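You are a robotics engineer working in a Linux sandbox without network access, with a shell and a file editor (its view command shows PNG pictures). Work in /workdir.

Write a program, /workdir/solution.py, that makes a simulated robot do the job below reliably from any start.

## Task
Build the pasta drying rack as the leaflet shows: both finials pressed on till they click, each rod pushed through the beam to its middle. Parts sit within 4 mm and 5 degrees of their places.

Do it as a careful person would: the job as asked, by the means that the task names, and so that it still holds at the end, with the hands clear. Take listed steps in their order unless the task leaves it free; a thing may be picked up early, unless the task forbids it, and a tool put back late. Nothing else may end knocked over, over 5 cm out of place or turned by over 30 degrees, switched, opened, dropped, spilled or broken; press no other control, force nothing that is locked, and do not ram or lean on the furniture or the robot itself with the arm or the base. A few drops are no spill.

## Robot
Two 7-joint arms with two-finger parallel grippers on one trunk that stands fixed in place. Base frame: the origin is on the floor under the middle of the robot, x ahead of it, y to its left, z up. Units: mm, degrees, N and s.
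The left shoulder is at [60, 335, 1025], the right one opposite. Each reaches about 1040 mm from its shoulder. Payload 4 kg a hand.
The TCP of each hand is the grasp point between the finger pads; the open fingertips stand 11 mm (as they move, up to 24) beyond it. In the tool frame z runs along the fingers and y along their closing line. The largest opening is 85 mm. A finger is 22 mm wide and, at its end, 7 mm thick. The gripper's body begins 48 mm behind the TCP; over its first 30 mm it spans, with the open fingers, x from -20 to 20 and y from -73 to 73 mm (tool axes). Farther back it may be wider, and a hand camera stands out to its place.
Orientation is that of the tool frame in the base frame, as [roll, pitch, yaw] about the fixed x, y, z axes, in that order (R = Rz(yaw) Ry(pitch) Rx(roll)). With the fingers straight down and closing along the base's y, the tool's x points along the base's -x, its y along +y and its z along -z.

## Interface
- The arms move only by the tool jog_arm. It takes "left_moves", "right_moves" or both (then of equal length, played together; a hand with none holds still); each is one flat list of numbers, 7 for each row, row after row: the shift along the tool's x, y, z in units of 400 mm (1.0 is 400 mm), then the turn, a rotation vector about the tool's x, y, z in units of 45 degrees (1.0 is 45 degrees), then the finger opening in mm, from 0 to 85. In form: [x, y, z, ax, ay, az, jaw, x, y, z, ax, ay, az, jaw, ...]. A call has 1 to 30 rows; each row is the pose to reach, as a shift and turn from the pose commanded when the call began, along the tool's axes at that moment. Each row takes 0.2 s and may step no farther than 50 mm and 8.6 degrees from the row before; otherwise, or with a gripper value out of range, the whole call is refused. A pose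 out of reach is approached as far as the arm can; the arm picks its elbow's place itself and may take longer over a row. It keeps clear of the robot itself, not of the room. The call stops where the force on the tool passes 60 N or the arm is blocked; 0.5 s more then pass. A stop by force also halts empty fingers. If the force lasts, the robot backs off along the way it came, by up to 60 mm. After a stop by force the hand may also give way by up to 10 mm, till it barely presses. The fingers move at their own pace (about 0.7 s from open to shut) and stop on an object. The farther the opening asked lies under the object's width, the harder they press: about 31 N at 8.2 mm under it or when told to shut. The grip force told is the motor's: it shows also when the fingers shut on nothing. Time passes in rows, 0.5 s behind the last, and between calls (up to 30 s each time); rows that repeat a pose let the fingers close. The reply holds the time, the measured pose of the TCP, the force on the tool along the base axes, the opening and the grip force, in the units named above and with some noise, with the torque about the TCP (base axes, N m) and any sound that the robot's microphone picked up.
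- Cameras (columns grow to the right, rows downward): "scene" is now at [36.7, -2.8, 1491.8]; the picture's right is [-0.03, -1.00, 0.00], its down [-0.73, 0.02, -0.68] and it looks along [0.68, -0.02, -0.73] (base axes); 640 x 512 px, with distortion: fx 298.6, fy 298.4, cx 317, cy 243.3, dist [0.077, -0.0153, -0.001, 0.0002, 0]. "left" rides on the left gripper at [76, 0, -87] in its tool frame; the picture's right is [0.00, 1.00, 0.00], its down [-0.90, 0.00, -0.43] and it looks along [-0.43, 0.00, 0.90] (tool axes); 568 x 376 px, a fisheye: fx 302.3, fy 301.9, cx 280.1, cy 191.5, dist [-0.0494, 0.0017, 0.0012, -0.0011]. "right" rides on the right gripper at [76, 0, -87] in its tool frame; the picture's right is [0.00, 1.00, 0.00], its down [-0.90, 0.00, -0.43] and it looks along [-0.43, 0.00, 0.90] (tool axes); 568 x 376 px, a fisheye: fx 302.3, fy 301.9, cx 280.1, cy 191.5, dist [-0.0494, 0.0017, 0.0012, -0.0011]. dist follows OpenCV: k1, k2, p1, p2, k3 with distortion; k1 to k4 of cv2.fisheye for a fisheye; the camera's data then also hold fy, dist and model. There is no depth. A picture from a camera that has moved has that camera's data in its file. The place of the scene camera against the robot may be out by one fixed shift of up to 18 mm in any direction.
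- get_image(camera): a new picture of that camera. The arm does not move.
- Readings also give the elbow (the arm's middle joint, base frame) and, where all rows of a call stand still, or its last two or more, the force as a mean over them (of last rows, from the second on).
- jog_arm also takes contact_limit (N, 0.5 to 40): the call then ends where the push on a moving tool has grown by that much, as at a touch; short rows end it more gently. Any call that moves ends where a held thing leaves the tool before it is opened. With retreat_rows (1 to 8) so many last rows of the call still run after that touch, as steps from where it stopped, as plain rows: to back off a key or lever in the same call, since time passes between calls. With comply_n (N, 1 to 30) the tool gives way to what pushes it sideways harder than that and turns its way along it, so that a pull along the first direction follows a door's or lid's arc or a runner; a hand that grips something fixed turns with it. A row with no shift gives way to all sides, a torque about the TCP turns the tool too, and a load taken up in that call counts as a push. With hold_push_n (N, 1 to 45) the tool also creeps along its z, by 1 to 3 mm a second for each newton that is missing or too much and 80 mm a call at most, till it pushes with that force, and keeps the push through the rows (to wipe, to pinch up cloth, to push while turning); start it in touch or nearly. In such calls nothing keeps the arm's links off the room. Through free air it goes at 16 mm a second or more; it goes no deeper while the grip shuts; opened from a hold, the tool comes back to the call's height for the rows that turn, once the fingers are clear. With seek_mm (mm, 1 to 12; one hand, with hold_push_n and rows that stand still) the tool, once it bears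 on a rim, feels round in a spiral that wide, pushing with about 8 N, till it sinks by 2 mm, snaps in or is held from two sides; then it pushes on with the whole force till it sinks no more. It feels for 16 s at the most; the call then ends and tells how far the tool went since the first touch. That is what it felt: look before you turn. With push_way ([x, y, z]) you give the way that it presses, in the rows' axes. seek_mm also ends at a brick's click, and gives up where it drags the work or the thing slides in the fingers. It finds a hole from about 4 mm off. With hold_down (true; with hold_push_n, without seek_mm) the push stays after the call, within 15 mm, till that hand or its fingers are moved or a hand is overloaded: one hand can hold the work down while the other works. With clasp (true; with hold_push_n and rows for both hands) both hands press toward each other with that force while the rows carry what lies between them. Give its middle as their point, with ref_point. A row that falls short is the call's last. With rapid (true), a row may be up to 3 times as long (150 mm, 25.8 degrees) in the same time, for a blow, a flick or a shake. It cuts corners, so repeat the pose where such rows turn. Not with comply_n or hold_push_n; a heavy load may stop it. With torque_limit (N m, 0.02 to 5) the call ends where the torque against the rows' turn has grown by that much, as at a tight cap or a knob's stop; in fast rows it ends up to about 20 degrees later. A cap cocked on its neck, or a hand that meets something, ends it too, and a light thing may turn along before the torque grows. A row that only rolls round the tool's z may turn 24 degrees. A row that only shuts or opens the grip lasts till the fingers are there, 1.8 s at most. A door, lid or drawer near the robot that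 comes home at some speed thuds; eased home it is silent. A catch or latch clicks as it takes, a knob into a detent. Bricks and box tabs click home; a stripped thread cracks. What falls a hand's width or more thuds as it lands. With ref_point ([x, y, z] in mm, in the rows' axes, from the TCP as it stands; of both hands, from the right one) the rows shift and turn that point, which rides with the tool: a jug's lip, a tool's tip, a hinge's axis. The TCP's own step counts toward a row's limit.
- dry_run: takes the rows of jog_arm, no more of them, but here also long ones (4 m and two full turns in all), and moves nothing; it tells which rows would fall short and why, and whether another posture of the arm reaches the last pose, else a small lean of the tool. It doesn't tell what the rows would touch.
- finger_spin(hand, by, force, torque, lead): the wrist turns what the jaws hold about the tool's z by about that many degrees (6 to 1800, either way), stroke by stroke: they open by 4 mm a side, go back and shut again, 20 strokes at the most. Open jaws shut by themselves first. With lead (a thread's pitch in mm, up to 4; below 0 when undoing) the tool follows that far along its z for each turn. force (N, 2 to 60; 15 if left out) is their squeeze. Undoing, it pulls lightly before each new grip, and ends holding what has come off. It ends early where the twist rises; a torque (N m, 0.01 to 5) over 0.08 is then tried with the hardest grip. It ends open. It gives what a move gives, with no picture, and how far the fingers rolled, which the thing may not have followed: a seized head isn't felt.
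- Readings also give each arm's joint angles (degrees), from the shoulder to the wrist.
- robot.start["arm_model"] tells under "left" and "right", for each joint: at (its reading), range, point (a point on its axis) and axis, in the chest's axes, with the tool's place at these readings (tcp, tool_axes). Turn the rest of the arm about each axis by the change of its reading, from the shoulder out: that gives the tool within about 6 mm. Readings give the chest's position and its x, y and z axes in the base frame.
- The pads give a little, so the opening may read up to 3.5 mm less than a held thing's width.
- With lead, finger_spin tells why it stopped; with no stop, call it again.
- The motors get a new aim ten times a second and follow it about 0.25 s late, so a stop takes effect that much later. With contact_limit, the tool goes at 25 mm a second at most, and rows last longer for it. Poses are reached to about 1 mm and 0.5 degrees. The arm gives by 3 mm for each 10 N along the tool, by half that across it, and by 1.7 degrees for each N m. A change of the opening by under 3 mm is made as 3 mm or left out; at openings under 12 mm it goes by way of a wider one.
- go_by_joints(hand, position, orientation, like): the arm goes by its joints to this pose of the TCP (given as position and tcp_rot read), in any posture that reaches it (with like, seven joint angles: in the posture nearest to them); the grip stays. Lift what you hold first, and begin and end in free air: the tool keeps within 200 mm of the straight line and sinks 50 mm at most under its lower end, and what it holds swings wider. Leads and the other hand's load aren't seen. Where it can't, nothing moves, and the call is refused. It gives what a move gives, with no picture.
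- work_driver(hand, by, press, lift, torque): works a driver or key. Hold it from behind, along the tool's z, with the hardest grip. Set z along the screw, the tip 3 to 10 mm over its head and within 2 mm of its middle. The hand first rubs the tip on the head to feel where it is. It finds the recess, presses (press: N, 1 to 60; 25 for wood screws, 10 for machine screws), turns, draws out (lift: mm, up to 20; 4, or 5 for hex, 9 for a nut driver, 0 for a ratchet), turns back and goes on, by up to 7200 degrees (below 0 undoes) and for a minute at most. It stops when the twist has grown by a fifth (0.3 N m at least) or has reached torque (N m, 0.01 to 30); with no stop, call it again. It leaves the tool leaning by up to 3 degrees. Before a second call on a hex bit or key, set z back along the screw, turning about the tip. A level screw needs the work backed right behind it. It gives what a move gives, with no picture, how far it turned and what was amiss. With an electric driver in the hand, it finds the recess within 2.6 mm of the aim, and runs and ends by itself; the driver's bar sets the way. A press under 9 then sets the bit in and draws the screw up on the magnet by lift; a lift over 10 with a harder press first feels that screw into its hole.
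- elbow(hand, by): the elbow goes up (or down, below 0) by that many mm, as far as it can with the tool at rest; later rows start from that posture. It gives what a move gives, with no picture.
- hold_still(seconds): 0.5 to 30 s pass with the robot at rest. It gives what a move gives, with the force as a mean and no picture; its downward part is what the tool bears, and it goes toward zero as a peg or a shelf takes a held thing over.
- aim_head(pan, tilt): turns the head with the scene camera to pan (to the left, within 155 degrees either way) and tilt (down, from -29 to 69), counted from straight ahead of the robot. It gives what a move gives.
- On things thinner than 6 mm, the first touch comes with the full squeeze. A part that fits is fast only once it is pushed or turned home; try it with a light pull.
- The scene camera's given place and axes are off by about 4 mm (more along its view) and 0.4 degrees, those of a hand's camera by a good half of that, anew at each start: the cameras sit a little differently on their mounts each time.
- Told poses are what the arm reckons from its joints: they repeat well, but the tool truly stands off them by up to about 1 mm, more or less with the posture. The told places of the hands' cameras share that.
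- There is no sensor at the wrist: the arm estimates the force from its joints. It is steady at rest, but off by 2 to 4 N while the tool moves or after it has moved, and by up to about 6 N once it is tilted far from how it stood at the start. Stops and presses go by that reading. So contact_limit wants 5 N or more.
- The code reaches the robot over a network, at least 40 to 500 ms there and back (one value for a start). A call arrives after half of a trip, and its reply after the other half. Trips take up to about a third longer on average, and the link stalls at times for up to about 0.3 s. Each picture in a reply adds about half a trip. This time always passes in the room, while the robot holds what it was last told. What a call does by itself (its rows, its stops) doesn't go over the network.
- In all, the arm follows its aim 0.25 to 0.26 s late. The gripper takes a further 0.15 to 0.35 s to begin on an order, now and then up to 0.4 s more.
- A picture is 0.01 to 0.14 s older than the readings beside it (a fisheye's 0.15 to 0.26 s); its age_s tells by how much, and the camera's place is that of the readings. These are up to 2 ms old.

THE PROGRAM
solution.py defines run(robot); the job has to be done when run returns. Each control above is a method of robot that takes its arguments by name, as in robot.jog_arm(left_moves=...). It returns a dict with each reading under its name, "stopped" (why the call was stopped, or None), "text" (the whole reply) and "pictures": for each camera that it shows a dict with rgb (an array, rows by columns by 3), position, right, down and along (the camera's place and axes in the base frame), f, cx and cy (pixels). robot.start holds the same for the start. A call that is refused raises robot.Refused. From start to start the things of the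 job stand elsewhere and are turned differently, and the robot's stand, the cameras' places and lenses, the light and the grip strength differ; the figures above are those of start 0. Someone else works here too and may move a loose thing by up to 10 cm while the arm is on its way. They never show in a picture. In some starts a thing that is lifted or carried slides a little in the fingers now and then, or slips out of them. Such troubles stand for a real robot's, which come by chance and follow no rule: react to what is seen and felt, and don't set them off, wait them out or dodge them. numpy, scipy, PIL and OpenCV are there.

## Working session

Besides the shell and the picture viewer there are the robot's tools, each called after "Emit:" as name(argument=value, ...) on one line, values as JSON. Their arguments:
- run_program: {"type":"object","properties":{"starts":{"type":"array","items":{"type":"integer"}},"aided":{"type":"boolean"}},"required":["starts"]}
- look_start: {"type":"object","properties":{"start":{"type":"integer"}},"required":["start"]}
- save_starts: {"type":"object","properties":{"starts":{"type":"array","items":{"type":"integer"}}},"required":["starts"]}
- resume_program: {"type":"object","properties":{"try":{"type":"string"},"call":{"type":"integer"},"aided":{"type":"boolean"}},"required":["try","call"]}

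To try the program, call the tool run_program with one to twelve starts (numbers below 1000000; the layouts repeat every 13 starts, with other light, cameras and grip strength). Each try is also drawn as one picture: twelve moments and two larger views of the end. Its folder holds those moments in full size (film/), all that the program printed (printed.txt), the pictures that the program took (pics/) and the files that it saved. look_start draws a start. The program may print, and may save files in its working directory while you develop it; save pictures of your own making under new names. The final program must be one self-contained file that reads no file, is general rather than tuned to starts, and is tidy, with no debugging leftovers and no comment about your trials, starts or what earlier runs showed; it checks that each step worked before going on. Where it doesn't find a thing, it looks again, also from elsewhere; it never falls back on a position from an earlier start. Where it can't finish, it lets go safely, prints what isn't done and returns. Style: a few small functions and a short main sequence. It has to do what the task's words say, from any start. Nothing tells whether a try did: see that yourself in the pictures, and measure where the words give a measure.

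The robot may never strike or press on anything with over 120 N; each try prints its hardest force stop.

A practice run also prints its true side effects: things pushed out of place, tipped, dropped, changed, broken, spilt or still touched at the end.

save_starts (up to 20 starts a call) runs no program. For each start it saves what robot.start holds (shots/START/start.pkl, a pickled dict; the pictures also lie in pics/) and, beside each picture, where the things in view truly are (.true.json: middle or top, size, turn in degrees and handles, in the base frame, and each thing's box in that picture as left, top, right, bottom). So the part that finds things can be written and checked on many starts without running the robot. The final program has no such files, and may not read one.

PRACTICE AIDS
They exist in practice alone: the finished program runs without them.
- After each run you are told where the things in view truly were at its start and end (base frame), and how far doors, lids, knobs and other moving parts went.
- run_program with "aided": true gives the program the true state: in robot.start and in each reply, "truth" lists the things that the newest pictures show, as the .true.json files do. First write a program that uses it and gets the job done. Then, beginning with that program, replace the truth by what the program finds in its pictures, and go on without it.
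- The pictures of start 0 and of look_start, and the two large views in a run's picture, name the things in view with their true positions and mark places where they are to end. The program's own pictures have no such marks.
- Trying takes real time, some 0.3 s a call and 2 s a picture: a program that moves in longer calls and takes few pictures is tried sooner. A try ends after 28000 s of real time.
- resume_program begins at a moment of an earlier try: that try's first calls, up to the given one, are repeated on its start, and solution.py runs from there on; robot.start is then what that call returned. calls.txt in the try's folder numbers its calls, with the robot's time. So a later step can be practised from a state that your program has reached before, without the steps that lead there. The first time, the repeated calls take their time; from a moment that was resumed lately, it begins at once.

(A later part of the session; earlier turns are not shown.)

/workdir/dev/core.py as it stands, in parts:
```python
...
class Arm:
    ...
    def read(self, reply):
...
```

```bash
cd /workdir/dev; cat act.py dbg.py
```

```text
# ---------------------------------------------------------------- checking by sight

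def sight(view, parts, slacks, pivot=None, least=0.55):
    """The move by which parts come to match a picture.  Of several slacks, a later one has to match clearly better."""
    fits = [view.fit(parts, slack, pivot) for slack in slacks]
    move, share = fits[np.argmax([share - 0.05 * number for number, (_, share) in enumerate(fits)])]
    if share < least:
        raise Trouble(f"the {parts[0].kind.name} is not where it should be")
    return move


def sight_rack(cell, view):
    """Take the rack's pose from a picture, by all its parts but the rods."""
    cell.place_rack(frame((*cell.rack[:2, 3], TABLE_Z + BASE.lying[2, 3]), Z, cell.rack[:3, 0]))
    parts = [part for part in cell.built if part.kind is not ROD]
    cell.place_rack(sight(view, parts, [(2, 2, 1.2, 0.2, 0.2, 0.6), (6, 6, 1.5, 0.3, 0.3, 2)]) @ cell.rack)


def sight_held(view, arm, eye):
    """Take from a picture how the part sits in the fingers; it may have slid between them."""
    slacks = [(1, 0.4, 1, 0.3, 0.5, 0.3), (7, 0.5, 7, 0.5, 8, 0.5)] if eye is arm else [(3, 3, 3, 1, 1, 1), (8, 3, 8, 1, 5, 1)]
    part = arm.part
    part.pose = sight(view, [part], slacks[part.kind is ROD:], arm.pose, 0.45) @ part.pose
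    arm.held = inv(arm.pose) @ part.pose


def hanging(rod):
    """The seat of a rod that hangs free in its hole: the end that sticks out farther sinks by the hole's play."""
    x, y = rod.seat[0, 3], HOLES[np.abs(HOLES - rod.seat[1, 3]).argmin()]
    droop = np.degrees(0.92 / np.clip(112.5 - abs(x), 12, 28)) * np.sign(x) * (abs(x) > 14)
    return pose((0, y, 178.5), droop * Y) @ pose(x * X)


def sight_seated(cell, view, part):
    """How a part sits in the rack, by a picture in which the rack was just sighted."""
    if part.kind is not ROD:
        return inv(cell.rack) @ sight(view, [part], [(3, 3, 3, 1, 1, 1)], least=0.5) @ part.pose
    for slack in (6, 2):
        part.pose = cell.rack @ hanging(part)
        hole = part.pose @ pose(-part.seat[0, 3] * X)
        part.pose = sight(view, [part], [(slack, 0.5, 0.3, 0.1, 0.2, 1.5)], hole, 0.5) @ part.pose
        part.seat = inv(cell.rack) @ part.pose
    return part.seat


def overlook(cell, seat):
    """Bring a hand's camera over a place in the rack, from another side each time; gives that arm."""
    arm = cell.face(cell.rack @ pose(seat[:3, 3]), cell.arms, RNG.uniform(-20, 20), 15)
    if not arm:
        raise Trouble("the rack cannot be brought into view")
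    return arm


# ---------------------------------------------------------------- taking, handing over and putting down

def grip_part(cell, plan):
    """Come over a part, make sure of its place, and shut the fingers on it."""
    arm, part, poses = plan.arm, plan.part, plan.poses
    cell.travel(arm, plan.q)
    arm.exits = [poses[0]]
    for _ in range(3):
        arm.go(poses[1], jaw=cell.opening(poses[2], part.kind, part)[0])
        view, before = cell.look(arm), poses[2]
        if part in cell.built:
            sight_rack(cell, view)
            sight_seated(cell, view, part)
        else:
            part.pose = sight(view, [part], [LYING], least=0.7) @ part.pose
        poses = taking(part.pose, part.kind, plan.grip)
        if apart(before, poses[2])[0] < 6:
            break
    arm.go(poses[1])
    arm.exits = [poses[3]]
    arm.go(poses[2], step=6, contact_limit=10)
    arm.grasp(part, poses[2])


def fetch(cell, kind, seat):
    plan = plan_taking(cell, [part for part in cell.loose if part.kind is kind], partial(seating_cost, cell, kind, seat))
    if not plan:
        raise Trouble(f"no {kind.name} lies within reach")
    plan.part.pose = plan.at
    grip_part(cell, plan)
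    plan.part.origin = plan.part.pose
    cell.loose.remove(plan.part)
    plan.arm.back_out()
    return plan.arm


def hand_over(cell, giver):
    """Pass the beam to the other hand, which can then carry it out ahead of itself."""
    taker, beam, offer = giver.other, giver.part, plan_offer(cell, giver, giver.held)[1]
    if not offer:
        raise Trouble("the beam cannot change hands")
    cell.travel(giver, offer.q)
    giver.stand = giver.q
    plan = cell.reach(taker, [beam.pose @ cross_grip(giver) @ pose(-back * Z) for back in (120, 0)])[1]
    if plan.q is None:
        raise Trouble("the beam cannot change hands")
    cell.travel(taker, plan.q)
    taker.exits = [plan.poses[0]]
    for back in (120, 60):
        taker.go(beam.pose @ cross_grip(giver) @ pose(-back * Z), jaw=60)
        sight_held(cell.look(taker), giver, taker)
    home = beam.pose @ cross_grip(giver)
    taker.go(home, step=10, contact_limit=10)
    taker.grasp(beam, home)
    taker.exits, giver.stand = [], giver.home
    giver.release(50)
    giver.go(giver.pose @ pose(-90 * Z))
    return taker


def put_down(cell, arm):
    """Lay the held part back where it was taken from, if need be on its side."""
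    part = arm.part
    homes = [part.origin @ pose(turn=turn * Y) @ inv(arm.held) for turn in ((0, 90, -90) if part.kind is BEAM else (0,))]
    plan = cheapest([(0, arm, [pose(90 * Z) @ T, T]) for T in homes if T[2, 2] < -0.3], cell.reach)[1]
    if not plan:
        raise Trouble(f"there is no place to put the {part.kind.name} down")
    cell.travel(arm, plan.q)
    arm.move(pose(20 * Z) @ plan.poses[1])
    arm.move(plan.poses[1], step=4, contact_limit=8)
    arm.release(cell.opening(arm.pose, part.kind)[0])
    cell.loose.append(part)
    arm.move(plan.poses[0])


# ---------------------------------------------------------------- seating

PROBES = ((0, 0), (0, 0), (1.5, 0), (-1.5, 0), (0, 1.5), (0, -1.5), (3, 0), (-3, 0), (0, 3), (0, -3))


def aim(cell, arm, seat, short):
    """The tool pose that has the held part so far short of a seat."""
    return cell.rack @ seat @ pose(-short * arm.part.kind.way) @ inv(arm.held)


def way_left(cell, arm, seat):
    return -(inv(cell.rack @ seat) @ arm.part.pose)[:3, 3] @ arm.part.kind.way


def line_up(cell, arm, eye, seat):
    """Bring the held part squarely before its seat, seeing both in one picture."""
    kind = arm.part.kind
    for _ in range(3):
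        arm.go(aim(cell, arm, seat, kind.gap), step=15)
        view = cell.look(eye)
        sight_rack(cell, view)
        sight_held(view, arm, eye)
        shift, turn = apart(aim(cell, arm, seat, kind.gap), arm.pose)
        if shift < 2.5 and turn < 1.5:
            break
    arm.settle(aim(cell, arm, seat, kind.gap - 5), apply(arm.held, kind.way * kind.size / 2))


def press(arm, home, rim, click):
    """Press down toward a tool pose till it is reached, or else till it clicks; false if held up higher than rim."""
    free, lag, clicks = arm.force[2], 0, arm.heard.count("snap")
    arm.move(pose(-2 * Z) @ home, step=4, contact_limit=10)
    left = arm.pose[2, 3] - home[2, 3]
    while left < rim and arm.force[2] - free < 30 and lag < 34 and (arm.heard.count("snap") == clicks if click else left > 2):
        arm.move(pose((left - 4) * Z) @ home, step=4, rest=2)
        sunk = left - (arm.pose[2, 3] - home[2, 3])
        lag, left = lag + 4 - sunk, left - sunk
    if lag:
        arm.move(pose(lag * Z) @ arm.pose, step=8)
    return left < rim


def start_rod(cell, arm, seat):
    """Put the held rod's tip into its hole; false if it makes the beam lean instead."""
    arm.move(aim(cell, arm, seat, 104), step=4, contact_limit=6)
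    top = [part for part in cell.built if part.kind is BEAM or part.kind is FINIAL]
    lean = sight(cell.look(arm), top, [(1, 1, 1, 0.2, 2, 0.5)], cell.rack, 0.45)
    left = way_left(cell, arm, inv(cell.rack) @ lean @ cell.rack @ seat)
    return left < 108.5 and arm.move(aim(cell, arm, seat, ROD_STARTED), step=4, contact_limit=6)


def slide_rod(cell, arm, seat, short):
    """Slide the held rod in its hole till it is so far short of its middle.  It goes a little nose down:
    the beam leans that way under the drag, and would lock on a level rod."""
    left = way_left(cell, arm, seat)
    tilted = pose(seat[:3, 3] + 0.6 * Z, 2 * np.sign(left - short) * Y) @ pose(-seat[:3, 3]) @ seat
    arm.move(aim(cell, arm, tilted, left))
    arm.move(aim(cell, arm, tilted, short), step=4, contact_limit=6)
    arm.move(aim(cell, arm, seat, way_left(cell, arm, seat)))


def leave(cell, arm, seat=None):
    """Let go of a part that is in the rack, and draw back."""
    part = arm.part
    part.seat, arm.exits = inv(cell.rack) @ part.pose if seat is None else seat, [arm.pose @ pose(-110 * Z)]
    arm.release(cell.opening(arm.pose, part.kind)[0])
    cell.built.append(part)
    cell.place_rack(cell.rack)
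    arm.back_out()


def insert(cell, arm, seat):
    """Carry the held part to its seat and put it in; gives the part, and the arm whose camera has it in view."""
    part, kind, eye = arm.part, arm.part.kind, arm
    plan = plan_seating(cell, arm, kind, arm.held, seat)[1]
    if not plan and kind is BEAM:
        return insert(cell, hand_over(cell, arm), seat)
    if not plan:
        raise Trouble(f"the {kind.name} cannot be seated with this grip")
    cell.travel(arm, plan.q)
    arm.go(plan.poses[0])
    if kind is BEAM:
        arm.stand = arm.q
        eye = cell.face(cell.rack @ pose(170 * Z), [arm.other], -45 * np.sign(arm.other.points[1, 1]), 30) or arm
        arm.stand = arm.home
    view = cell.look(eye)
    sight_rack(cell, view)
    sight_held(view, arm, eye)
    arm.exits, side = plan.poses[:1], inv(arm.held)[:3, 1]
    for along, across in PROBES:
        probe, clicks = plan.seat @ pose(along * np.cross(side, kind.way) + across * side), arm.heard.count("snap")
        line_up(cell, arm, eye, probe)
        arm.exits.append(aim(cell, arm, probe, kind.gap))
        if start_rod(cell, arm, probe) if kind is ROD else press(arm, aim(cell, arm, probe, 0), kind.gap - 14, kind is FINIAL):
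            break
        arm.move(arm.exits.pop(), step=10)
    else:
        raise Trouble(f"the {kind.name} does not go in")
    part.clicked = kind is not FINIAL or arm.heard.count("snap") > clicks
    if kind is ROD and not short_of_home(kind, arm.held):
        slide_rod(cell, arm, probe, 1)
    leave(cell, arm, None if kind is ROD else plan.seat)
    return part, eye


# ---------------------------------------------------------------- setting right what is in the rack

def shift_rod(cell, eye, rod, seat):
    """Take a rod that is in the beam by its near end, and slide it to just short of its middle; gives the arm that did."""
    short = 10 if rod.seat[0, 3] > 0 else 1

    def price(arm, grip):
        poses = taking(rod.pose, ROD, grip)
        home = cell.rack @ seat @ pose(-short * X) @ inv(rod.pose) @ poses[2]
        cost, plan = cell.reach(arm, poses[:3] + [home, home @ pose(-110 * Z)])
        plan.part, plan.grip = rod, grip
        return cost, plan

    plan = cheapest([(abs(lean - 40) + 60 * (arm is not eye), arm, (-75, lean))
                     for arm in cell.arms for lean in (40, 25, 10, -5)], price)[1]
    if not plan:
        raise Trouble("the rod's end is out of reach")
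    grip_part(cell, plan)
    cell.built.remove(rod)
    try:
        slide_rod(cell, plan.arm, seat, short)
    finally:
        if plan.arm.part:
            leave(cell, plan.arm)
    return plan.arm


def point_at(cell, eye, ways):
    """Bring the shut fingers of a hand up to the rack; gives the arm and the pose it is to push to.

    ways: each a cost, and the tool's poses in the rack's frame before and after the push."""
    def price(arm, before, after):
        cost, plan = cell.reach(arm, [cell.rack @ T for T in (before @ pose(-100 * Z), before, after)])
        return cost, (plan, before, after)

    choice = cheapest([(cost + 60 * (arm is not eye), arm, *poses) for arm in cell.arms for cost, *poses in ways], price)[1]
    if not choice:
        raise Trouble("the rack is out of reach")
    (plan, before, after), arm = choice, choice[0].arm
    cell.travel(arm, plan.q)
    arm.go(plan.poses[0], jaw=0, rest=4)
    sight_rack(cell, cell.look(arm))
    arm.exits = [plan.poses[0], cell.rack @ before]
    arm.go(cell.rack @ before, step=20)
    return arm, cell.rack @ after


def nudge_rod(cell, eye, rod, seat):
    """Push a rod the last bit by its end: hanging free, it does not drag the beam along.  Gives the arm that did."""
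    ends, ways = (apply(rod.seat, -108 * X), apply(seat, -100.3 * X)), []
    for lean in (35, 47, 20, 5):
        x, z = FINGERTIP[(FINGERTIP @ heading(lean)[:2]).argmax()]
        ways.append((abs(lean - 35), *(frame(end, -Z, X) @ pose(turn=lean * Y) @ pose((-x, 0, -z)) for end in ends)))
    arm, goal = point_at(cell, eye, ways)
    arm.move(goal, step=3, contact_limit=6)
    arm.back_out()
    return arm


def press_home(cell, eye, part):
    """Press on a part's top with the shut fingers till it clicks, or bears as much as that can take; gives the arm."""
    top = part.seat[:3, 3] + part.kind.size[2] / 2 * Z
    tips = [(lean + abs(yaw) / 10, frame(top, -Z, heading(yaw)) @ pose(turn=lean * Y) @ pose(-24 * Z))
            for lean in (0, 15, 30) for yaw in (0, 45, -45)]
    arm, goal = point_at(cell, eye, [(cost, pose(25 * Z) @ T, T) for cost, T in tips])
    part.clicked = press(arm, goal, 20, True)
    arm.back_out()
    return arm


# ---------------------------------------------------------------- the job

def part_at(cell, kind, seat):
    return next((part for part in cell.built if part.kind is kind and abs(part.seat[1, 3] - seat[1, 3]) < 12), None)


def build_in(cell, kind, seat):
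    """One step of the leaflet, taken up from wherever it stands, and checked."""
    part = part_at(cell, kind, seat)
    if part:
        eye = overlook(cell, seat)
    else:
        part, eye = insert(cell, next((arm for arm in cell.arms if arm.part), None) or fetch(cell, kind, seat), seat)
    for _ in range(6):
        view = cell.look(eye)
        sight_rack(cell, view)
        off = sight_seated(cell, view, part)[:3, 3] - seat[:3, 3]
        if part.clicked and np.linalg.norm(off) < (2 if kind is ROD else 3.5):
            return
        if kind is ROD:
            eye = (nudge_rod if -25 < off[0] < 0 else shift_rod)(cell, eye, part, seat)
        else:
            eye = press_home(cell, eye, part)
    raise Trouble(f"the {kind.name} does not sit right")


def faults(cell):
    """Look the finished rack over; gives the steps whose parts have worked loose or shifted meanwhile."""
    view = cell.look(overlook(cell, pose(178 * Z)))
    sight_rack(cell, view)
    if any("pop" in arm.heard for arm in cell.arms):
        for part in cell.built:
            part.clicked = part.kind is not FINIAL
    for arm in cell.arms:
        arm.heard = ""
    return [(kind, seat) for kind, seat in STEPS if not part_at(cell, kind, seat).clicked
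            or kind is ROD and abs(sight_seated(cell, view, part_at(cell, kind, seat))[0, 3]) > 2.8]


def withdraw(cell, put_back):
    """Back both hands out of the work; if asked, they also lay back what they hold."""
    for arm in cell.arms:
        arm.stand = arm.home
        arm.back_out()
    for arm in cell.arms:
        if arm.part and put_back:
            put_down(cell, arm)


def insist(cell, work, *details):
    """Do a piece of work; after a trouble look over the table anew and try again, every second time with a new grip."""
    for attempt in range(6):
        try:
            if attempt:
                withdraw(cell, attempt % 2 == 0)
                cell.survey()
            return work(cell, *details)
        except (Trouble, cell.robot.Refused) as trouble:
            print("Trouble:", last := trouble)
    raise Trouble(last)


def clear_hands(cell):
    """Let go safely and take both hands away from the rack."""
    for work in [partial(withdraw, cell, True)] + [partial(cell.travel, arm, arm.home) for arm in cell.arms]:
        with suppress(Trouble, cell.robot.Refused):
            work()


def run(robot):
    cell, todo = None, list(STEPS)
    try:
        cell = Cell(robot)
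        insist(cell, Cell.survey)
        for _ in range(4):
            while todo:
                insist(cell, build_in, *todo[0])
                todo.pop(0)
            todo = insist(cell, faults)
            if not todo:
                break
    except (Trouble, robot.Refused) as trouble:
        print("Stopped:", trouble)
    if cell:
        clear_hands(cell)
    print("Not done: " + ", ".join(kind.name for kind, _ in todo) if todo else "All parts are in.")


import pickle,time,traceback
_LOG=open('log.txt','w')
def log(*a): print(*a,file=_LOG,flush=True)
def LOG(a, tag, extra=''):
    r = a.reply; h = a.side
    more = {k: v for k, v in r.items() if k not in ('stopped', 'text', 't', 'truth', 'pictures') and not k.startswith(('left_', 'right_', 'chest', 'head', 'left joints', 'right joints', 'stopped'))}
    log(f"  {r['t']:6.1f} {h[0]} {tag} {r[h+'_position']} F{r[h+'_force']} w{r[h+'_width']}/{r[h+'_finger_force']} q{np.round(a.q).astype(int).tolist()} {extra} {(r['stopped'] or '')[:220]} {more or ''}")
def _wrap(cls, name, after):
    old = getattr(cls, name)
    def new(self, *a, **k):
        try: out = old(self, *a, **k)
        except Exception as e:
            log('  EXC', name, type(e).__name__, str(e)[:150]); raise
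        after(self, out, a, k); return out
    setattr(cls, name, new)
def r1(v,n=1): return np.round(v,n).tolist()
def six(T): return np.concatenate([T[:3,3],turn_of(T)])
_wrap(Arm, 'swing', lambda s, o, a, k: LOG(s, 'gbj', 'dq %d'%np.abs(a[0]-s.q).max()))
_wrap(Arm, 'move', lambda s, o, a, k: LOG(s, 'move', ('e%s'%r1(six(inv(a[0])@s.pose)) if a and a[0] is not None else '')+(' cl' if 'contact_limit' in k else '')))
NV=[0]
_init=View.__init__
def _vinit(self,picture,*a,**k):
    _init(self,picture,*a,**k); self.picture=picture; self.number=NV[0]; NV[0]+=1
View.__init__=_vinit
_fit=View.fit
def _vfit(self,parts,slack,pivot=None):
    t=time.process_time(); M,share=_fit(self,parts,slack,pivot); t=time.process_time()-t
    P=pose(parts[0].pose[:3,3]) if pivot is None else pivot
    name=getattr(parts[0].kind,'name','pads')+('+%d'%(len(parts)-1) if len(parts)>1 else '')
    log(f"     fit v{self.number} {name} s{slack[0]} share {share:.2f} d{r1(six(inv(P)@M@P))} at {r1((M@parts[0].pose)[:3,3])} {t:.1f}s")
    if not hasattr(self,'fits'): self.fits=[]
    self.fits.append(dict(name=name,parts=desc(parts),move=M,slack=slack,pivot=pivot,share=share,others=desc([p for p in self.parts if p not in parts])))
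    save(self)
    return M,share
View.fit=_vfit
def desc(parts): return [(getattr(p.kind,'name',None) or float(p.kind.solids[0].corners[:,1].min()*2),p.pose) for p in parts]
def save(v):
    pickle.dump(dict(picture=v.picture,pose=v.pose,fits=getattr(v,'fits',[]),parts=desc(v.parts)),open('v%03d.pkl'%v.number,'wb'))
_wrap(Cell,'look',lambda s,o,a,k:(log('     look v%d'%o.number),save(o)))

class Counted:
    def __init__(s,r): s.r=r; s.n=0; s.start=r.start; s.Refused=r.Refused; s.truth=None
    def __getattr__(s,name):
        def call(**k):
            s.n+=1; out=getattr(s.r,name)(**k)
            if name=='get_image' and 'truth' in out:
                s.truth=out['truth']; log('      T',truthline(out['truth']))
            if name in('hold_still','get_image') and 'heard' in out: log('   HEARD',out['heard'])
            return out
        return call
WANT=lambda t:t['centre'][2]>775 and t['name'].split()[-1] in('beam','rod','finial')
def resumed(robot,s,step):
    now=dict(robot.start); robot.start.update(pickle.load(open(f'/workdir/shots/{s}/start.pkl','rb')))
    c=Cell(robot)
    for a in c.arms: a.read(robot.hold_still(seconds=0.5))
    far=pose((3000,0,0))
    c.built=[Part(BASE,far,np.eye(4))]+[Part(k,far,seat) for k,seat in STEPS[:step]]
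    c.place_rack(c.table@pose((315,590,753.5)))
    c.survey()
    return c

def truthline(truth):
    beam=[t for t in truth if t['name'].endswith('beam') and abs(t['centre'][2]-932)<4]; out=[]; xs=[]
    for t in truth:
        n=t['name'].split()[-1]
        if n=='rod' and beam and abs(t['centre'][2]-932)<3:
            a=heading(beam[0]['yaw']-90); a=a*np.sign(a[0]+1e-9); d=np.subtract(t['centre'],beam[0]['centre'])
            if abs(d@a)<20: xs.append('%.0f:%.1f'%(d@np.cross(Z,a),d@a)); continue
        if t['centre'][2]>775 and n in('beam','rod','finial','upright') and not(n=='upright' and beam) or n=='base':
            out.append(f"{n[:3]} {[int(v) for v in t['centre']]} {int(t['yaw'])} {t['tilt']}")
    return ' | '.join(out)+' X '+' '.join(xs)
_build_in=build_in
def build_in(cell,kind,seat):
    log('STEP',[s is seat for _,s in STEPS].index(True),kind.name,cell.robot.n)
    try: return _build_in(cell,kind,seat)
    except (Trouble,cell.robot.Refused) as e: log('TROUBLE',type(e).__name__,str(e)[:200],[f.name for f in traceback.extract_tb(e.__traceback__) if f.name not in('new','call')][2:]); raise
def _note(name,after=None):
    old=globals()[name]
    def new(*a,**k):
        log('  >',name); out=old(*a,**k)
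        if after: log('  <',name,after(out,a))
        return out
    globals()[name]=new
for _n in('nudge_rod','shift_rod','press_home','hand_over','put_down','slide_rod','line_up','withdraw'): _note(_n)
_note('sight_seated',lambda o,a:r1(six(o))); _note('start_rod',lambda o,a:o); _note('press',lambda o,a:o); _note('faults',lambda o,a:[(k.name,s[1,3]) for k,s in o])
_note('plan_taking',lambda o,a:o and (o.arm.side,o.grip,r1(six(o.at))))
_wrap(Cell,'survey',lambda s,o,a,k:log('  SURVEY',r1(six(s.rack)),[(p.kind.name[:3],*r1(p.pose[:3,3],0)) for p in s.loose]))
_run=run
def run(robot):
    robot=Counted(robot); _run(robot); log('END',robot.n)
```

```bash
cd /workdir; ls runs | tail -14; cat runs/025*/log.txt 2>/dev/null | grep -o '\] *\(e\[[^]]*\]\)\?\( cl\)\? [a-zA-Z].*' | sed 's/e\[[^]]*\]//; s/[0-9.]\+/N/g' | cut -c1-230 | sort | uniq -c | sort -rn | head -20
```

```text
024_start4
024_start7
025_start14
025_start15
025_start16
025_start17
025_start18
025_start19
025_start20
025_start21
025_start22
025_start23
025_start24
025_start25
   2459 ] at [N, N, N] Ns
   2130 ] at [N, -N, N] Ns
    187 ] F[N, N, -N] wN/N q[N, N, -N, N, N, N, -N]   
    132 ] F[N, N, N] wN/N q[-N, N, -N, N, N, N, -N]   
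    124 ] F[-N, -N, N] wN/N q[N, N, -N, N, N, N, -N]   
    120 ] F[-N, -N, N] wN/N q[-N, N, -N, N, -N, -N, N]   
    119 ] F[-N, N, N] wN/N q[N, N, N, N, N, N, -N]   
    115 ] F[N, N, -N] wN/N q[-N, N, -N, N, N, N, -N]   
    110 ] F[-N, N, -N] wN/N q[N, N, -N, N, N, N, -N]   
     90 ] F[N, N, N] wN/N q[N, N, N, N, -N, N, N]   
     84 ] F[-N, -N, -N] wN/N q[N, N, -N, N, N, N, -N]   
     82 ] F[-N, N, N] wN/N q[N, N, N, N, -N, N, N]   
     78 ] F[N, -N, N] wN/N q[-N, N, -N, N, N, N, N] dq N  
     77 ] F[N, -N, -N] wN/N q[N, N, -N, N, N, N, -N]   
     76 ] F[N, N, N] wN/N q[-N, N, -N, N, N, N, N] dq N  
     76 ] F[N, -N, N] wN/N q[N, N, -N, N, N, N, -N]   
     75 ] F[N, N, -N] wN/N q[N, N, -N, N, -N, -N, N]   
     73 ] F[-N, -N, -N] wN/N q[N, N, N, N, -N, N, -N] dq N  
     71 ] F[N, -N, -N] wN/N q[N, N, -N, N, -N, -N, N]   
     66 ] F[-N, N, N] wN/N q[N, N, -N, N, N, N, -N]   
```

```bash
cd /workdir; cat dev/lg.sh; d=$(ls -d runs/025* | head -1); echo $d; ls $d | head -5
```

```text
#!/bin/sh
# lg.sh run from to : compact log between STEP numbers
awk -v a="$2" -v b="$3" '/^STEP/{s=$2} s!=""&&s>=a&&s<=b' /workdir/runs/$1/log.txt | grep -v ' gbj \|look v' | sed 's/ q\[[^]]*\]//; s/, /,/g; s/  */ /g' | cut -c1-${4:-170}
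runs/025_start14
calls.txt
film
film.png
log.txt
pics
```

```bash
cd /workdir; cat runs/025*/log.txt | grep -E '^ +[0-9.]+ [lr] (move|gbj)' | sed 's/^.*q\[[^]]*\]//; s/e\[[^]]*\]//; s/-\?[0-9.]\+/N/g' | cut -c1-300 | sort | uniq -c | sort -rn | head -20; sh dev/lg.sh 025_start24 3 3 200 | grep -A14 'line_up' | tail -32
```

```text
   3115    
   1951  dq N  
    674   cl  
    195    {'stops so far': N}
    123  dq N  {'stops so far': N}
     45   cl  {'stops so far': N}
     22    {'heard': 'snap'}
      6   cl stopped in row N (left hand): the force on the tool changed by as much as was asked; the commanded pose now lies on the row's line, as far along as the tool got 
      2   cl stopped in row N (right hand): the force on the tool changed by as much as was asked; the commanded pose now lies on the row's line, as far along as the tool got 
      1   stopped in row N (right hand): the arm was blocked; the commanded pose is now the measured one {'stops so far': N}
      1    {'heard': 'snap', 'stops so far': N}
 > line_up
 295.6 l move [759.2,187.6,997.1] F[-0.8,0.3,1.8] w27.5/23.2 e[-0.6,0.2,-0.0,0.1,-0.0,0.0] 
 T bas [790,42,753] 101 0 | bea [790,41,932] -78 0 | fin [759,188,983] -80 0 X 
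 fit v25 base+3 s2 share 0.98 d[0.3,0.0,0.7,0.1,-0.3,-0.0] at [790.5,41.1,754.2] 0.1s
 fit v25 base+3 s6 share 0.98 d[0.5,0.0,0.8,0.1,-0.4,-0.0] at [790.7,41.1,754.3] 0.1s
 fit v25 finial s1 share 0.92 d[-0.0,0.0,-0.0,-0.0,-0.0,-0.0] at [759.0,188.0,983.5] 0.0s
 fit v25 finial s7 share 0.62 d[-4.3,-0.1,3.0,0.0,-2.2,0.0] at [756.7,187.6,978.6] 0.0s
 298.9 l move [760.4,187.6,992.3] F[-0.7,1.1,1.5] w27.5/23.0 e[0.6,0.4,0.5,0.2,-0.1,-0.1] 
 299.9 l move [759.2,188.3,992.6] F[-0.5,1.0,1.5] w27.5/22.9 e[-0.1,-0.5,-0.3,0.2,-0.1,-0.1] 
 300.8 l move [760.0,187.9,992.0] F[-0.6,0.7,1.2] w27.5/22.8 e[0.2,0.0,0.6,-0.5,0.3,0.2] 
 301.8 l move [759.6,187.3,992.0] F[-0.3,0.4,0.6] w27.5/22.7 e[-0.2,0.5,0.3,0.2,-0.1,-0.1] 
 302.8 l move [759.7,187.4,992.5] F[-0.4,0.1,1.0] w27.5/23.2 e[0.1,0.5,-0.1,0.1,-0.1,-0.1] 
 > press
 304.6 l move [759.6,188.3,976.3] F[-1.4,0.6,5.8] w27.5/23.0 e[1.7,-0.4,-2.4,-0.3,0.2,0.2] cl 
 306.1 l move [759.8,188.1,976.2] F[-1.1,0.7,10.3] w27.5/22.4 e[2.4,-0.2,-3.1,-0.3,0.5,0.1] 
```

```bash
cd /workdir; for s in 24 15 19; do for st in 3 4; do sh dev/lg.sh 025_start$s $st $st 200 | grep -A12 '> press' | grep -v 'fit \| T ' | head -12; echo; done; done; sh dev/lg.sh 025_start19 0 2 200 | grep -A5 '> press' | grep -v 'fit \| T '; grep -h "changed by as much" runs/025*/log.txt | head -3 | cut -c1-400; python - <<'E'
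import glob
print(open(glob.glob('/workdir/runs/025_start24/calls.txt')[0]).read()[:600])
E
```

```text
 > press
 304.6 l move [759.6,188.3,976.3] F[-1.4,0.6,5.8] w27.5/23.0 e[1.7,-0.4,-2.4,-0.3,0.2,0.2] cl 
 306.1 l move [759.8,188.1,976.2] F[-1.1,0.7,10.3] w27.5/22.4 e[2.4,-0.2,-3.1,-0.3,0.5,0.1] 
 307.7 l move [760.0,187.9,975.8] F[-1.5,0.9,14.1] w27.5/22.8 e[2.4,0.0,-2.7,0.2,0.5,-0.2] 
 309.3 l move [759.8,187.6,973.7] F[-1.9,0.8,15.9] w27.5/22.8 e[1.2,0.3,-1.5,0.1,0.2,0.2] 
 310.9 l move [759.6,187.8,972.2] F[-1.6,0.2,18.3] w27.5/22.6 e[1.4,0.1,-2.1,-0.1,-0.2,-0.0] 
 312.5 l move [759.5,187.7,972.0] F[-1.8,0.6,21.4] w27.5/23.0 e[2.1,0.1,-3.2,-0.0,0.5,-0.2] 
 314.1 l move [759.9,187.7,972.0] F[-3.3,0.3,25.6] w27.5/23.0 e[2.5,0.2,-3.1,-0.0,0.2,-0.2] 
 315.7 l move [760.0,187.7,971.9] F[-3.6,0.9,30.3] w27.5/23.0 e[2.5,0.2,-3.0,0.0,0.4,-0.2] 
 317.3 l move [759.9,187.7,971.9] F[-2.6,1.2,34.5] w27.5/23.2 e[2.5,0.2,-3.1,0.0,0.3,-0.1] 
 318.9 l move [758.8,187.8,972.5] F[-1.0,-1.2,4.7] w27.5/22.4 e[-16.6,-0.3,21.3,0.0,-1.7,0.6] 
 < press True

 > press
 405.0 r move [820.6,-105.2,976.5] F[-3.5,0.7,3.4] w27.5/23.1 e[2.4,-0.3,-3.3,0.2,0.1,-0.3] cl 
 406.6 r move [821.5,-105.4,976.4] F[-3.0,-0.1,7.3] w27.5/23.0 e[3.0,0.1,-2.7,0.3,0.4,0.2] 
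 408.2 r move [821.0,-105.4,976.3] F[-3.3,1.0,10.3] w27.5/22.4 e[2.6,-0.0,-2.9,-0.1,0.3,0.0] 
 409.8 r move [820.9,-105.3,975.1] F[-2.3,0.8,12.6] w27.5/22.9 e[1.9,-0.2,-2.1,-0.1,0.4,0.0] 
 411.4 r move [821.0,-105.2,972.7] F[-2.9,-0.4,13.5] w27.5/22.9 e[1.3,-0.2,-1.0,-0.1,-0.0,-0.1] 
 412.9 r move [820.9,-105.3,972.7] F[-2.1,0.8,16.3] w27.5/23.2 e[2.6,-0.2,-3.1,0.0,0.2,-0.1] 
 414.5 r move [820.9,-105.3,972.7] F[-2.9,0.4,19.8] w27.5/22.2 e[2.6,-0.2,-3.1,0.0,0.5,-0.1] 
 416.2 r move [821.3,-105.3,972.6] F[-3.9,1.9,23.9] w27.5/22.9 e[2.8,-0.1,-2.8,-0.0,0.4,0.1] 
 417.7 r move [821.2,-105.4,972.6] F[-4.5,1.8,26.7] w27.5/22.3 e[2.8,-0.0,-2.9,0.1,0.4,0.1] 
 419.8 r move [821.9,-105.7,973.3] F[-2.3,1.5,2.1] w27.5/22.4 e[3.7,0.4,-3.1,0.0,0.3,-0.0] stopped in row 4 (right hand): the arm was blocked; the commanded pose is now the measured one {'stops so far
 421.4 r move [821.1,-105.4,973.1] F[-1.9,0.5,5.3] w27.5/23.1 e[2.6,-0.0,-2.8,-0.2,0.1,-0.0] {'stops so far': 1}

 > press
 261.9 l move [798.1,160.8,975.8] F[0.0,-2.5,5.2] w26.8/43.7 e[2.2,0.2,-3.0,-0.0,0.4,0.6] cl 
 263.3 l move [798.4,161.0,975.7] F[0.0,-0.5,7.4] w26.8/43.6 e[2.5,-0.1,-3.0,0.1,0.2,-0.0] 
 264.6 l move [798.7,160.3,976.0] F[0.0,0.3,11.8] w26.8/44.3 e[3.0,0.6,-3.1,0.0,-0.0,-0.1] 
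 266.0 l move [798.8,160.3,975.8] F[0.1,-0.4,15.8] w26.8/43.4 e[2.8,0.6,-2.7,-0.1,0.3,-0.2] 
 267.3 l move [798.3,160.5,974.7] F[0.6,-0.5,19.8] w26.8/43.9 e[1.9,0.5,-2.2,0.0,0.5,-0.1] {'heard': 'snap'}
 268.3 l move [797.3,161.6,974.8] F[2.0,-0.8,4.9] w26.8/43.5 e[-9.5,-1.0,11.4,-0.1,-0.8,0.1] 
 < press True
 269.6 l move [796.2,162.2,971.4] F[0.6,-0.2,2.9] w44.9/0.0 
 271.8 l move [735.1,167.5,1066.3] F[0.5,-2.1,0.9] w44.9/0.0 e[0.7,-0.5,-0.8,-0.0,0.2,-0.0] 

 > press
 299.9 l move [770.4,-137.3,976.3] F[2.8,-0.7,7.3] w27.6/43.5 e[1.7,-0.3,-2.9,0.0,0.6,-0.1] cl 
 301.2 l move [771.2,-138.0,976.3] F[0.4,0.5,9.6] w27.6/43.8 e[2.9,-0.0,-2.8,0.1,0.3,-0.2] 
 302.6 l move [770.8,-137.6,976.2] F[1.4,-1.6,12.2] w27.6/43.6 e[2.4,-0.2,-3.1,-0.2,0.3,0.1] 
 303.9 l move [770.8,-137.8,976.1] F[0.7,-0.6,16.0] w27.6/44.1 e[2.5,-0.1,-3.0,-0.2,0.4,-0.1] 
 305.2 l move [770.9,-138.0,976.1] F[2.2,-1.0,18.2] w27.6/43.6 e[2.7,0.1,-3.0,0.3,0.2,0.0] 
 306.6 l move [770.8,-137.8,975.3] F[2.2,-1.1,21.5] w27.6/44.0 e[2.1,-0.1,-2.4,0.1,0.2,-0.2] 
 307.9 l move [770.7,-137.6,972.5] F[1.2,0.0,23.1] w27.6/43.4 e[0.8,-0.2,-0.9,-0.0,0.4,0.0] {'heard': 'snap'}
 309.1 l move [770.2,-137.9,972.6] F[2.9,-0.7,5.1] w27.6/43.4 e[-11.9,0.5,16.2,0.1,-0.9,0.2] 
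 < press True
 310.3 l move [770.1,-136.7,971.4] F[3.0,1.1,3.6] w44.4/0.3 
 312.6 l move [712.8,-112.0,1060.5] F[0.6,-1.2,3.0] w44.4/0.1 e[-1.9,0.7,1.9,-0.1,-0.3,0.3] 

 > press
 242.4 l move [803.4,82.9,975.4] F[-3.8,-2.2,8.3] w27.6/43.8 e[1.6,0.1,-2.3,-0.1,0.3,0.2] cl 
 243.8 l move [804.1,82.7,975.6] F[-3.6,-3.4,10.0] w27.6/44.0 e[3.0,0.2,-3.0,-0.2,0.1,-0.5] 
 245.1 l move [803.5,82.5,975.1] F[-1.8,-3.2,12.8] w27.6/43.7 e[2.2,0.5,-2.7,0.2,0.4,-0.2] 
 246.5 l move [803.4,82.8,975.0] F[-1.1,-3.6,16.1] w27.6/43.8 e[2.3,0.2,-3.2,-0.2,0.2,0.2] 
 247.8 l move [803.6,82.5,974.8] F[-1.3,-2.0,20.5] w27.6/44.1 e[2.4,0.5,-2.9,-0.2,0.4,0.2] 
 249.2 l move [803.4,82.2,973.9] F[-3.0,-2.6,22.6] w27.6/43.9 e[1.9,0.8,-2.4,-0.1,0.4,-0.1] {'heard': 'snap'}
 250.3 l move [802.7,83.1,974.1] F[-0.8,-3.9,5.7] w27.6/43.7 e[-11.4,-0.8,14.4,0.1,-1.1,-0.1] 
 < press True
 251.9 l move [802.6,83.0,973.9] F[-1.8,-1.5,1.6] w43.9/0.0 
 254.1 l move [742.4,97.1,1062.5] F[-1.0,-2.2,1.0] w43.9/0.0 e[-0.7,-1.2,2.1,0.3,-0.7,0.2] 

 > press
 341.8 r move [740.9,-210.4,976.0] F[-1.3,0.0,6.2] w27.6/43.8 e[1.8,-0.1,-2.1,-0.4,0.1,0.0] cl 
 343.1 r move [741.3,-210.9,975.8] F[-3.0,-0.8,9.5] w27.6/44.1 e[2.8,0.3,-2.7,0.2,0.2,-0.0] 
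 344.5 r move [741.3,-210.9,975.3] F[-3.0,-1.2,13.9] w27.6/43.9 e[2.6,0.3,-2.4,0.4,0.5,0.0] 
 345.8 r move [741.2,-210.5,974.8] F[-0.8,-2.1,17.6] w27.6/43.6 e[2.5,-0.1,-2.5,0.0,0.1,-0.0] {'heard': 'snap'}
 346.8 r move [740.4,-210.6,974.6] F[0.1,-2.3,5.0] w27.6/43.3 e[-7.0,0.3,8.5,-0.0,-0.5,-0.1] 
 < press True
 347.9 r move [739.4,-209.6,971.5] F[-0.2,-2.0,2.0] w44.4/0.1 
 350.1 r move [677.5,-197.2,1064.9] F[-1.3,0.5,0.9] w44.4/0.0 e[-0.9,0.2,-0.9,0.1,0.2,0.0] 
 > sight_seated

 > press
 74.4 l move [788.3,85.2,867.4] F[-2.1,-1.1,7.5] w28.1/44.5 e[-1.2,0.5,-1.0,-0.0,-0.5,-0.0] cl 
 < press True
 75.5 l move [788.1,85.3,866.0] F[-2.9,-1.5,2.5] w43.9/0.1 
 77.7 l move [696.5,105.5,925.3] F[-2.3,-0.4,2.5] w43.9/0.1 e[-0.1,0.6,-0.4,0.2,0.0,0.1] 
--
 > press
 139.8 r move [726.4,-208.6,868.9] F[-1.8,-2.0,7.2] w28.1/43.8 e[-2.8,-0.2,-1.0,0.2,-0.1,0.0] cl 
 < press True
 141.4 r move [726.5,-208.6,868.9] F[-0.2,-2.0,3.4] w43.9/0.0 
 143.5 r move [634.7,-187.6,924.7] F[1.8,-0.6,0.4] w43.9/0.0 e[2.1,0.7,0.6,-0.1,0.1,-0.1] 
--
 > press
 193.7 r move [768.5,-73.9,946.6] F[-0.1,-1.8,5.7] w28.1/44.0 e[0.9,0.2,-1.3,-0.3,0.0,-0.1] cl 
 < press True
 194.8 r move [768.3,-73.8,944.9] F[-0.1,-1.7,4.9] w44.9/0.0 
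 197.0 r move [751.2,-149.7,1024.9] F[-0.9,-0.8,2.3] w44.9/0.1 e[0.8,-0.4,-0.3,-0.1,0.0,0.0] 
   257.4 l move [778.7, 88.1, 987.7] F[-1.0, 0.4, 0.9] w26.8/40.3 q[0, 63, -76, 60, 91, 75, -64] e[8.7, -0.4, -12.4, 0.3, 0.2, -0.0] cl stopped in row 5 (left hand): the force on the tool changed by as much as was asked; the commanded pose now lies on the row's line, as far along as the tool got 
   168.0 r move [738.6, -175.2, 887.7] F[-0.1, 1.4, 0.2] w27.9/43.4 q[35, 45, 17, 91, -120, -20, -96] e[-15.4, 0.2, -15.2, 0.0, -0.2, -0.1] cl stopped in row 5 (right hand): the force on the tool changed by as much as was asked; the commanded pose now lies on the row's line, as far along as the tool got 
   646.5 l move [713.1, 110.9, 941.4] F[-1.3, -1.5, -2.2] w0.0/32.0 q[12, 37, -12, 86, 22, 24, -20] e[-0.7, 0.5, -0.5, -0.0, 0.0, -0.0] cl stopped in row 8 (left hand): the force on the tool changed by as much as was asked; the commanded pose now lies on the row's line, as far along as the tool got 
1 1.5 s aim_head
2 2.7 s hold_still
3 3.0 s get_image
4 7.6 s go_by_joints
5 11.5 s go_by_joints
6 15.3 s go_by_joints
7 18.0 s go_by_joints
8 19.3 s hold_still
9 19.6 s get_image
10 22.7 s go_by_joints
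11 25.6 s go_by_joints
12 29.7 s go_by_joints
13 31.0 s hold_still
14 31.3 s get_image
15 33.7 s go_by_joints
16 35.8 s go_by_joints
17 37.1 s hold_still
18 37.3 s get_image
19 44.7 s go_by_joints
20 50.0 s go_by_joints
21 51.9 s jog_arm
22 53.1 s hold_still
23 53.5 s get_image
24 55.5 s jog_arm
25 61.3 s go_by_joints
26 62.9 s jog_arm
27 64.2 s hold_still
28 64.4 s get_image
29 67.4 s go_by_jo
```

```bash
cd /workdir/dev; cat t26.py t27.py t28.py h.py; python t27.py 2>&1 | tail -30; python t28.py 2>&1 | tail -30
```

```text
from h import *
def truths(run):
    out={}; T=None
    for l in open(run+'/log.txt'):
        if l.startswith('      T '): T=l
        if 'look v' in l: out[int(l.split('v')[1])]={int(a):float(b) for a,b in re.findall(r'(-?\d+):(-?[\d.]+)',T.split(' X ')[-1])}
    return out
res={}
for run in sorted(glob.glob('/workdir/runs/025_*'))[::2]:
    tr=truths(run); k=0
    for n,xs in tr.items():
        if not xs: continue
        v=load(run+'/v%03d.pkl'%n); F=v.d['fits']
        if not F or not F[-1]['name']=='rod' or F[-1]['slack'][0]!=2: continue
        k+=1
        if k>14: break
        f=F[-1]; rod=mkparts(f['parts'])[0]; v.parts=mkparts(f['others'])+[rod]; rack=[p for p in v.parts if p.kind is BASE][0].pose
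        seat=inv(rack)@rod.pose; y=HOLES[np.abs(HOLES-seat[1,3]).argmin()]; tx=[x for yy,x in xs.items() if abs(yy-y)<8]
        if not tx: continue
        rod.pose=rack@pose((-3,y,178.5)); hole=rack@pose((0,y,178.5))
        M,_=v.fit([rod],(0.1,0.5,0.3,0.1,0.2,1.5),hole); rod.pose=M@rod.pose
        t=time.time(); d=np.arange(-25,25,1.); sc=[v.support(rod,pose(s*rod.pose[:3,0])) for s in d]; t=time.time()-t
        rod.pose=pose(d[np.argmax(sc)]*rod.pose[:3,0])@rod.pose
        M,sh=v.fit([rod],(1,0.5,0.3,0.1,0.2,.5),hole); x=(inv(rack)@M@rod.pose)[0,3]
        cam=apply(inv(rack),v.pose[:3,3]); kind='over' if cam[2]>450 else 'nudge' if abs(v.d['parts'][0][0])<1 or abs(v.d['parts'][1][0])<1 else 'slide'
        res.setdefault(kind,[]).append((x-tx[0],sh))
for k,r in res.items(): r=np.array(r); print(k,len(r),np.sort(r[:,0]).round(1),r[:,1].min())
print(t)
from h import *
out=[]
for run in sorted(glob.glob('/workdir/runs/025_*')):
    for fn in sorted(glob.glob(run+'/v*.pkl')):
        v=load(fn); F=v.d['fits']
        if len(F)!=1 or F[0]['name']!='rod' or F[0]['slack'][0]!=4: continue
        f=F[0]; rod=mkparts(f['parts'])[0]
        if np.linalg.norm(rod.pose[:3,3]-v.pose[:3,3])>280: continue
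        v.parts=mkparts(f['others'])+[rod]; r=[]
        T0=f['move']@rod.pose; ray=unit(T0[:3,3]-v.pose[:3,3])
        for z in (756,746):
            rod.pose=pose(ray*(z-T0[2,3])/ray[2])@T0
            M,sh=v.fit([rod],LYING); M2,sh2=v.fit([rod],(4,4,6,4,4,2)); T=M2@rod.pose
            r+=[round(sh,2),round(sh2,2),round(T[2,3],1),round(np.degrees(np.arcsin(T[2,0])),1)]
        print(fn[-14:-4],[float(x) for x in r])
# chain of in-hand rod fits under different slacks; tip offset at each probe vs. outcome
from h import *
METH={'free':[(7,.5,7,.5,8,.5)],'t.4':[(.4,.4,.4,.3,8,.3),(7,.5,7,.5,8,.5)],'t.2':[(.2,.4,.2,.3,8,.3),(7,.5,7,.5,8,.5)]}
for run in sorted(glob.glob('/workdir/runs/025_*')):
    if run[-2:] not in sys.argv[1:]: continue
    held=None; n=None
    for l in open(run+'/log.txt'):
        if l.startswith('STEP'): held=None; step=l.split()[1]
        if 'look v' in l: n=int(l.split('v')[1])
        if ' rod s7 ' in l:
            v=load(run+'/v%03d.pkl'%n); f=v.d['fits'][-1]; rod=mkparts(f['parts'])[0]; v.parts=mkparts(f['others'])+[rod]; tool=f['pivot']
            cam=inv(tool)@v.pose; rack=[p for p in v.parts if p.kind is BASE][0].pose
            if held is None: held={m:inv(tool)@rod.pose for m in METH}; won={m:'' for m in METH}
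            for m,sl in METH.items():
                rod.pose=tool@held[m]; fits=[v.fit([rod],s,tool@pose(10*Z)) for s in sl]; k=np.argmax([f[1]-.05*i for i,f in enumerate(fits)])
                held[m]=inv(tool)@fits[k][0]@rod.pose; won[m]+='w' if k else ''
        if '< start_rod' in l:
            v=load(run+'/v%03d.pkl'%n); tool=v.pose@inv(cam); s=''
            for m in METH:
                T=inv(rack)@tool@held[m]; tip=apply(T,100*X); s+=' | %s y%+.1f z%+.1f p%+.1f %s'%(m,tip[1]-HOLES[int(step)-5],tip[2]-178.5,np.degrees(T[2,0]),won[m])
            print(run[-2:],step,'IN ' if 'True' in l else 'out',s)
import sys,pickle,glob,json,time,os,re
sys.path.insert(0,'/workdir/dev')
exec(''.join(open('/workdir/dev/%s.py'%n).read() for n in ('core','parts','vision','job','act')))
from lay import things
np.set_printoptions(precision=2,suppress=True,linewidth=200)
KINDS={k.name:k for k in (BASE,UPRIGHT,BEAM,FINIAL,ROD)}; KINDS['pads']=OPEN_PADS
def start(s): return pickle.load(open(f'/workdir/shots/{s}/start.pkl','rb'))
def draw(v,items,sc=1.6,crop=None,label=''):
    im=cv2.resize(np.clip(v.rgb,0,255).astype(np.uint8)[...,::-1],None,fx=sc,fy=sc,interpolation=cv2.INTER_CUBIC)
    for parts,move,col in items:
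        p,_=v.outline(parts,move)
        if len(p):
          for u in (v.pixels(p)+.5)*sc-.5: cv2.circle(im,(int(u[0]*16),int(u[1]*16)),14,col,-1,cv2.LINE_AA,4)
    if crop: im=im[int(crop[1]*sc):int(crop[3]*sc),int(crop[0]*sc):int(crop[2]*sc)].copy()
    cv2.putText(im,str(label),(5,20),0,0.7,(0,255,255),2)
    return im
def show(ims,cols):
    h=max(i.shape[0] for i in ims); w=max(i.shape[1] for i in ims); rows=(len(ims)+cols-1)//cols
    M=np.zeros((rows*h,cols*w,3),np.uint8)
    for k,i in enumerate(ims): M[k//cols*h:k//cols*h+i.shape[0],k%cols*w:k%cols*w+i.shape[1]]=i
    cv2.imwrite('/workdir/pics/a.png',M)
def six(T): return np.concatenate([T[:3,3],turn_of(T)])
def mkparts(l): return [Part(KINDS[n] if isinstance(n,str) else SimpleNamespace(name='hand',solids=fingers(round(abs(n)))),T) for n,T in l]
def load(f):
    d=pickle.load(open(f,'rb')); v=View(d['picture'],d['pose'],mkparts(d['parts'])); v.d=d
    return v
class FakeRobot:
    class Refused(Exception): pass
    def __init__(self,s): self.start=start(s)
def fake(s,log=False):
    """Cell whose arms move by the model alone."""
    c=Cell.__new__(Cell); r=c.robot=FakeRobot(s); c.loose=[]; c.built=[]; c.setbacks=0
    c.arms=L,R=Arm(r,'left'),Arm(r,'right'); L.other,R.other=R,L
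    c.table=find_table([View(r.start['pictures']['scene'])]); c.fixed=furniture(c.table); c.path=[]
    def setq(a,q):
        a.q=q; (at,),(Rm,),_,_=a.forward(q[None]); a.pose=frame(at,Rm[:,2],Rm[:,0]); c.path.append((a.side[0],*at.round().astype(int).tolist()))
        if a.part: a.part.pose=a.pose@a.held
    for a in c.arms: a.swing=lambda q,a=a:setq(a,q)
    c.setq=setq
    return c
art18/v054 [1.0, 1.0, 757.6, -0.7, 0.62, 0.9, 756.1, -0.7]
art18/v059 [1.0, 1.0, 755.4, -0.2, 0.75, 0.87, 753.2, -1.2]
art18/v063 [1.0, 1.0, 757.3, -1.0, 0.66, 0.88, 754.4, -1.8]
art18/v068 [0.79, 1.0, 747.6, -0.7, 1.0, 0.88, 745.1, -1.4]
art18/v069 [0.77, 1.0, 747.7, -0.7, 1.0, 1.0, 744.6, -1.8]
art18/v075 [1.0, 1.0, 757.4, -0.7, 0.89, 1.0, 756.3, -0.1]
art18/v080 [1.0, 1.0, 757.8, -0.8, 0.79, 1.0, 756.7, -0.3]
art18/v085 [1.0, 1.0, 757.1, -0.6, 0.89, 1.0, 756.2, -0.1]
art19/v031 [1.0, 1.0, 757.3, -0.3, 0.74, 1.0, 756.5, 0.2]
art19/v036 [1.0, 1.0, 756.9, -0.2, 0.91, 1.0, 755.9, 0.3]
art20/v041 [1.0, 1.0, 756.7, -0.2, 0.73, 0.91, 755.0, -0.1]
art21/v035 [1.0, 1.0, 755.8, -0.1, 0.75, 0.87, 753.4, -0.8]
art21/v040 [0.98, 0.98, 756.8, -0.4, 0.88, 1.0, 755.5, 0.3]
art21/v045 [1.0, 1.0, 756.3, -0.2, 0.74, 0.88, 754.1, -1.1]
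art21/v050 [1.0, 1.0, 756.9, -0.3, 0.86, 1.0, 755.3, 0.6]
art21/v055 [1.0, 1.0, 756.7, -0.5, 0.63, 0.88, 753.7, -0.8]
art21/v060 [1.0, 1.0, 758.1, 0.3, 0.62, 1.0, 755.0, 1.8]
art21/v067 [1.0, 0.97, 760.4, -0.0, 0.6, 0.97, 757.0, 1.8]
art21/v079 [1.0, 1.0, 759.3, 0.9, 0.66, 1.0, 756.5, 2.4]
art22/v028 [1.0, 1.0, 757.3, -0.9, 0.76, 0.92, 756.3, -1.0]
art23/v027 [1.0, 1.0, 756.9, -0.5, 0.91, 1.0, 755.8, 0.1]
art24/v035 [1.0, 1.0, 756.5, -0.4, 0.7, 0.89, 754.4, -1.5]
art24/v040 [1.0, 1.0, 757.0, -0.6, 0.7, 0.93, 755.4, -0.6]
art25/v027 [1.0, 1.0, 757.6, -0.8, 1.0, 1.0, 754.2, 0.9]
art25/v038 [1.0, 1.0, 757.5, -0.3, 0.73, 1.0, 753.7, 1.6]
art25/v049 [1.0, 1.0, 755.5, -1.0, 0.93, 1.0, 752.3, 0.9]
art25/v058 [1.0, 1.0, 758.2, -0.7, 0.76, 1.0, 754.4, 1.1]
art25/v069 [0.98, 0.99, 755.8, -0.5, 0.91, 0.99, 752.4, 1.3]
art25/v082 [1.0, 1.0, 757.1, -0.3, 0.89, 1.0, 756.2, 0.1]
art25/v089 [1.0, 1.0, 757.0, -0.4, 0.7, 0.87, 755.1, -1.0]
```

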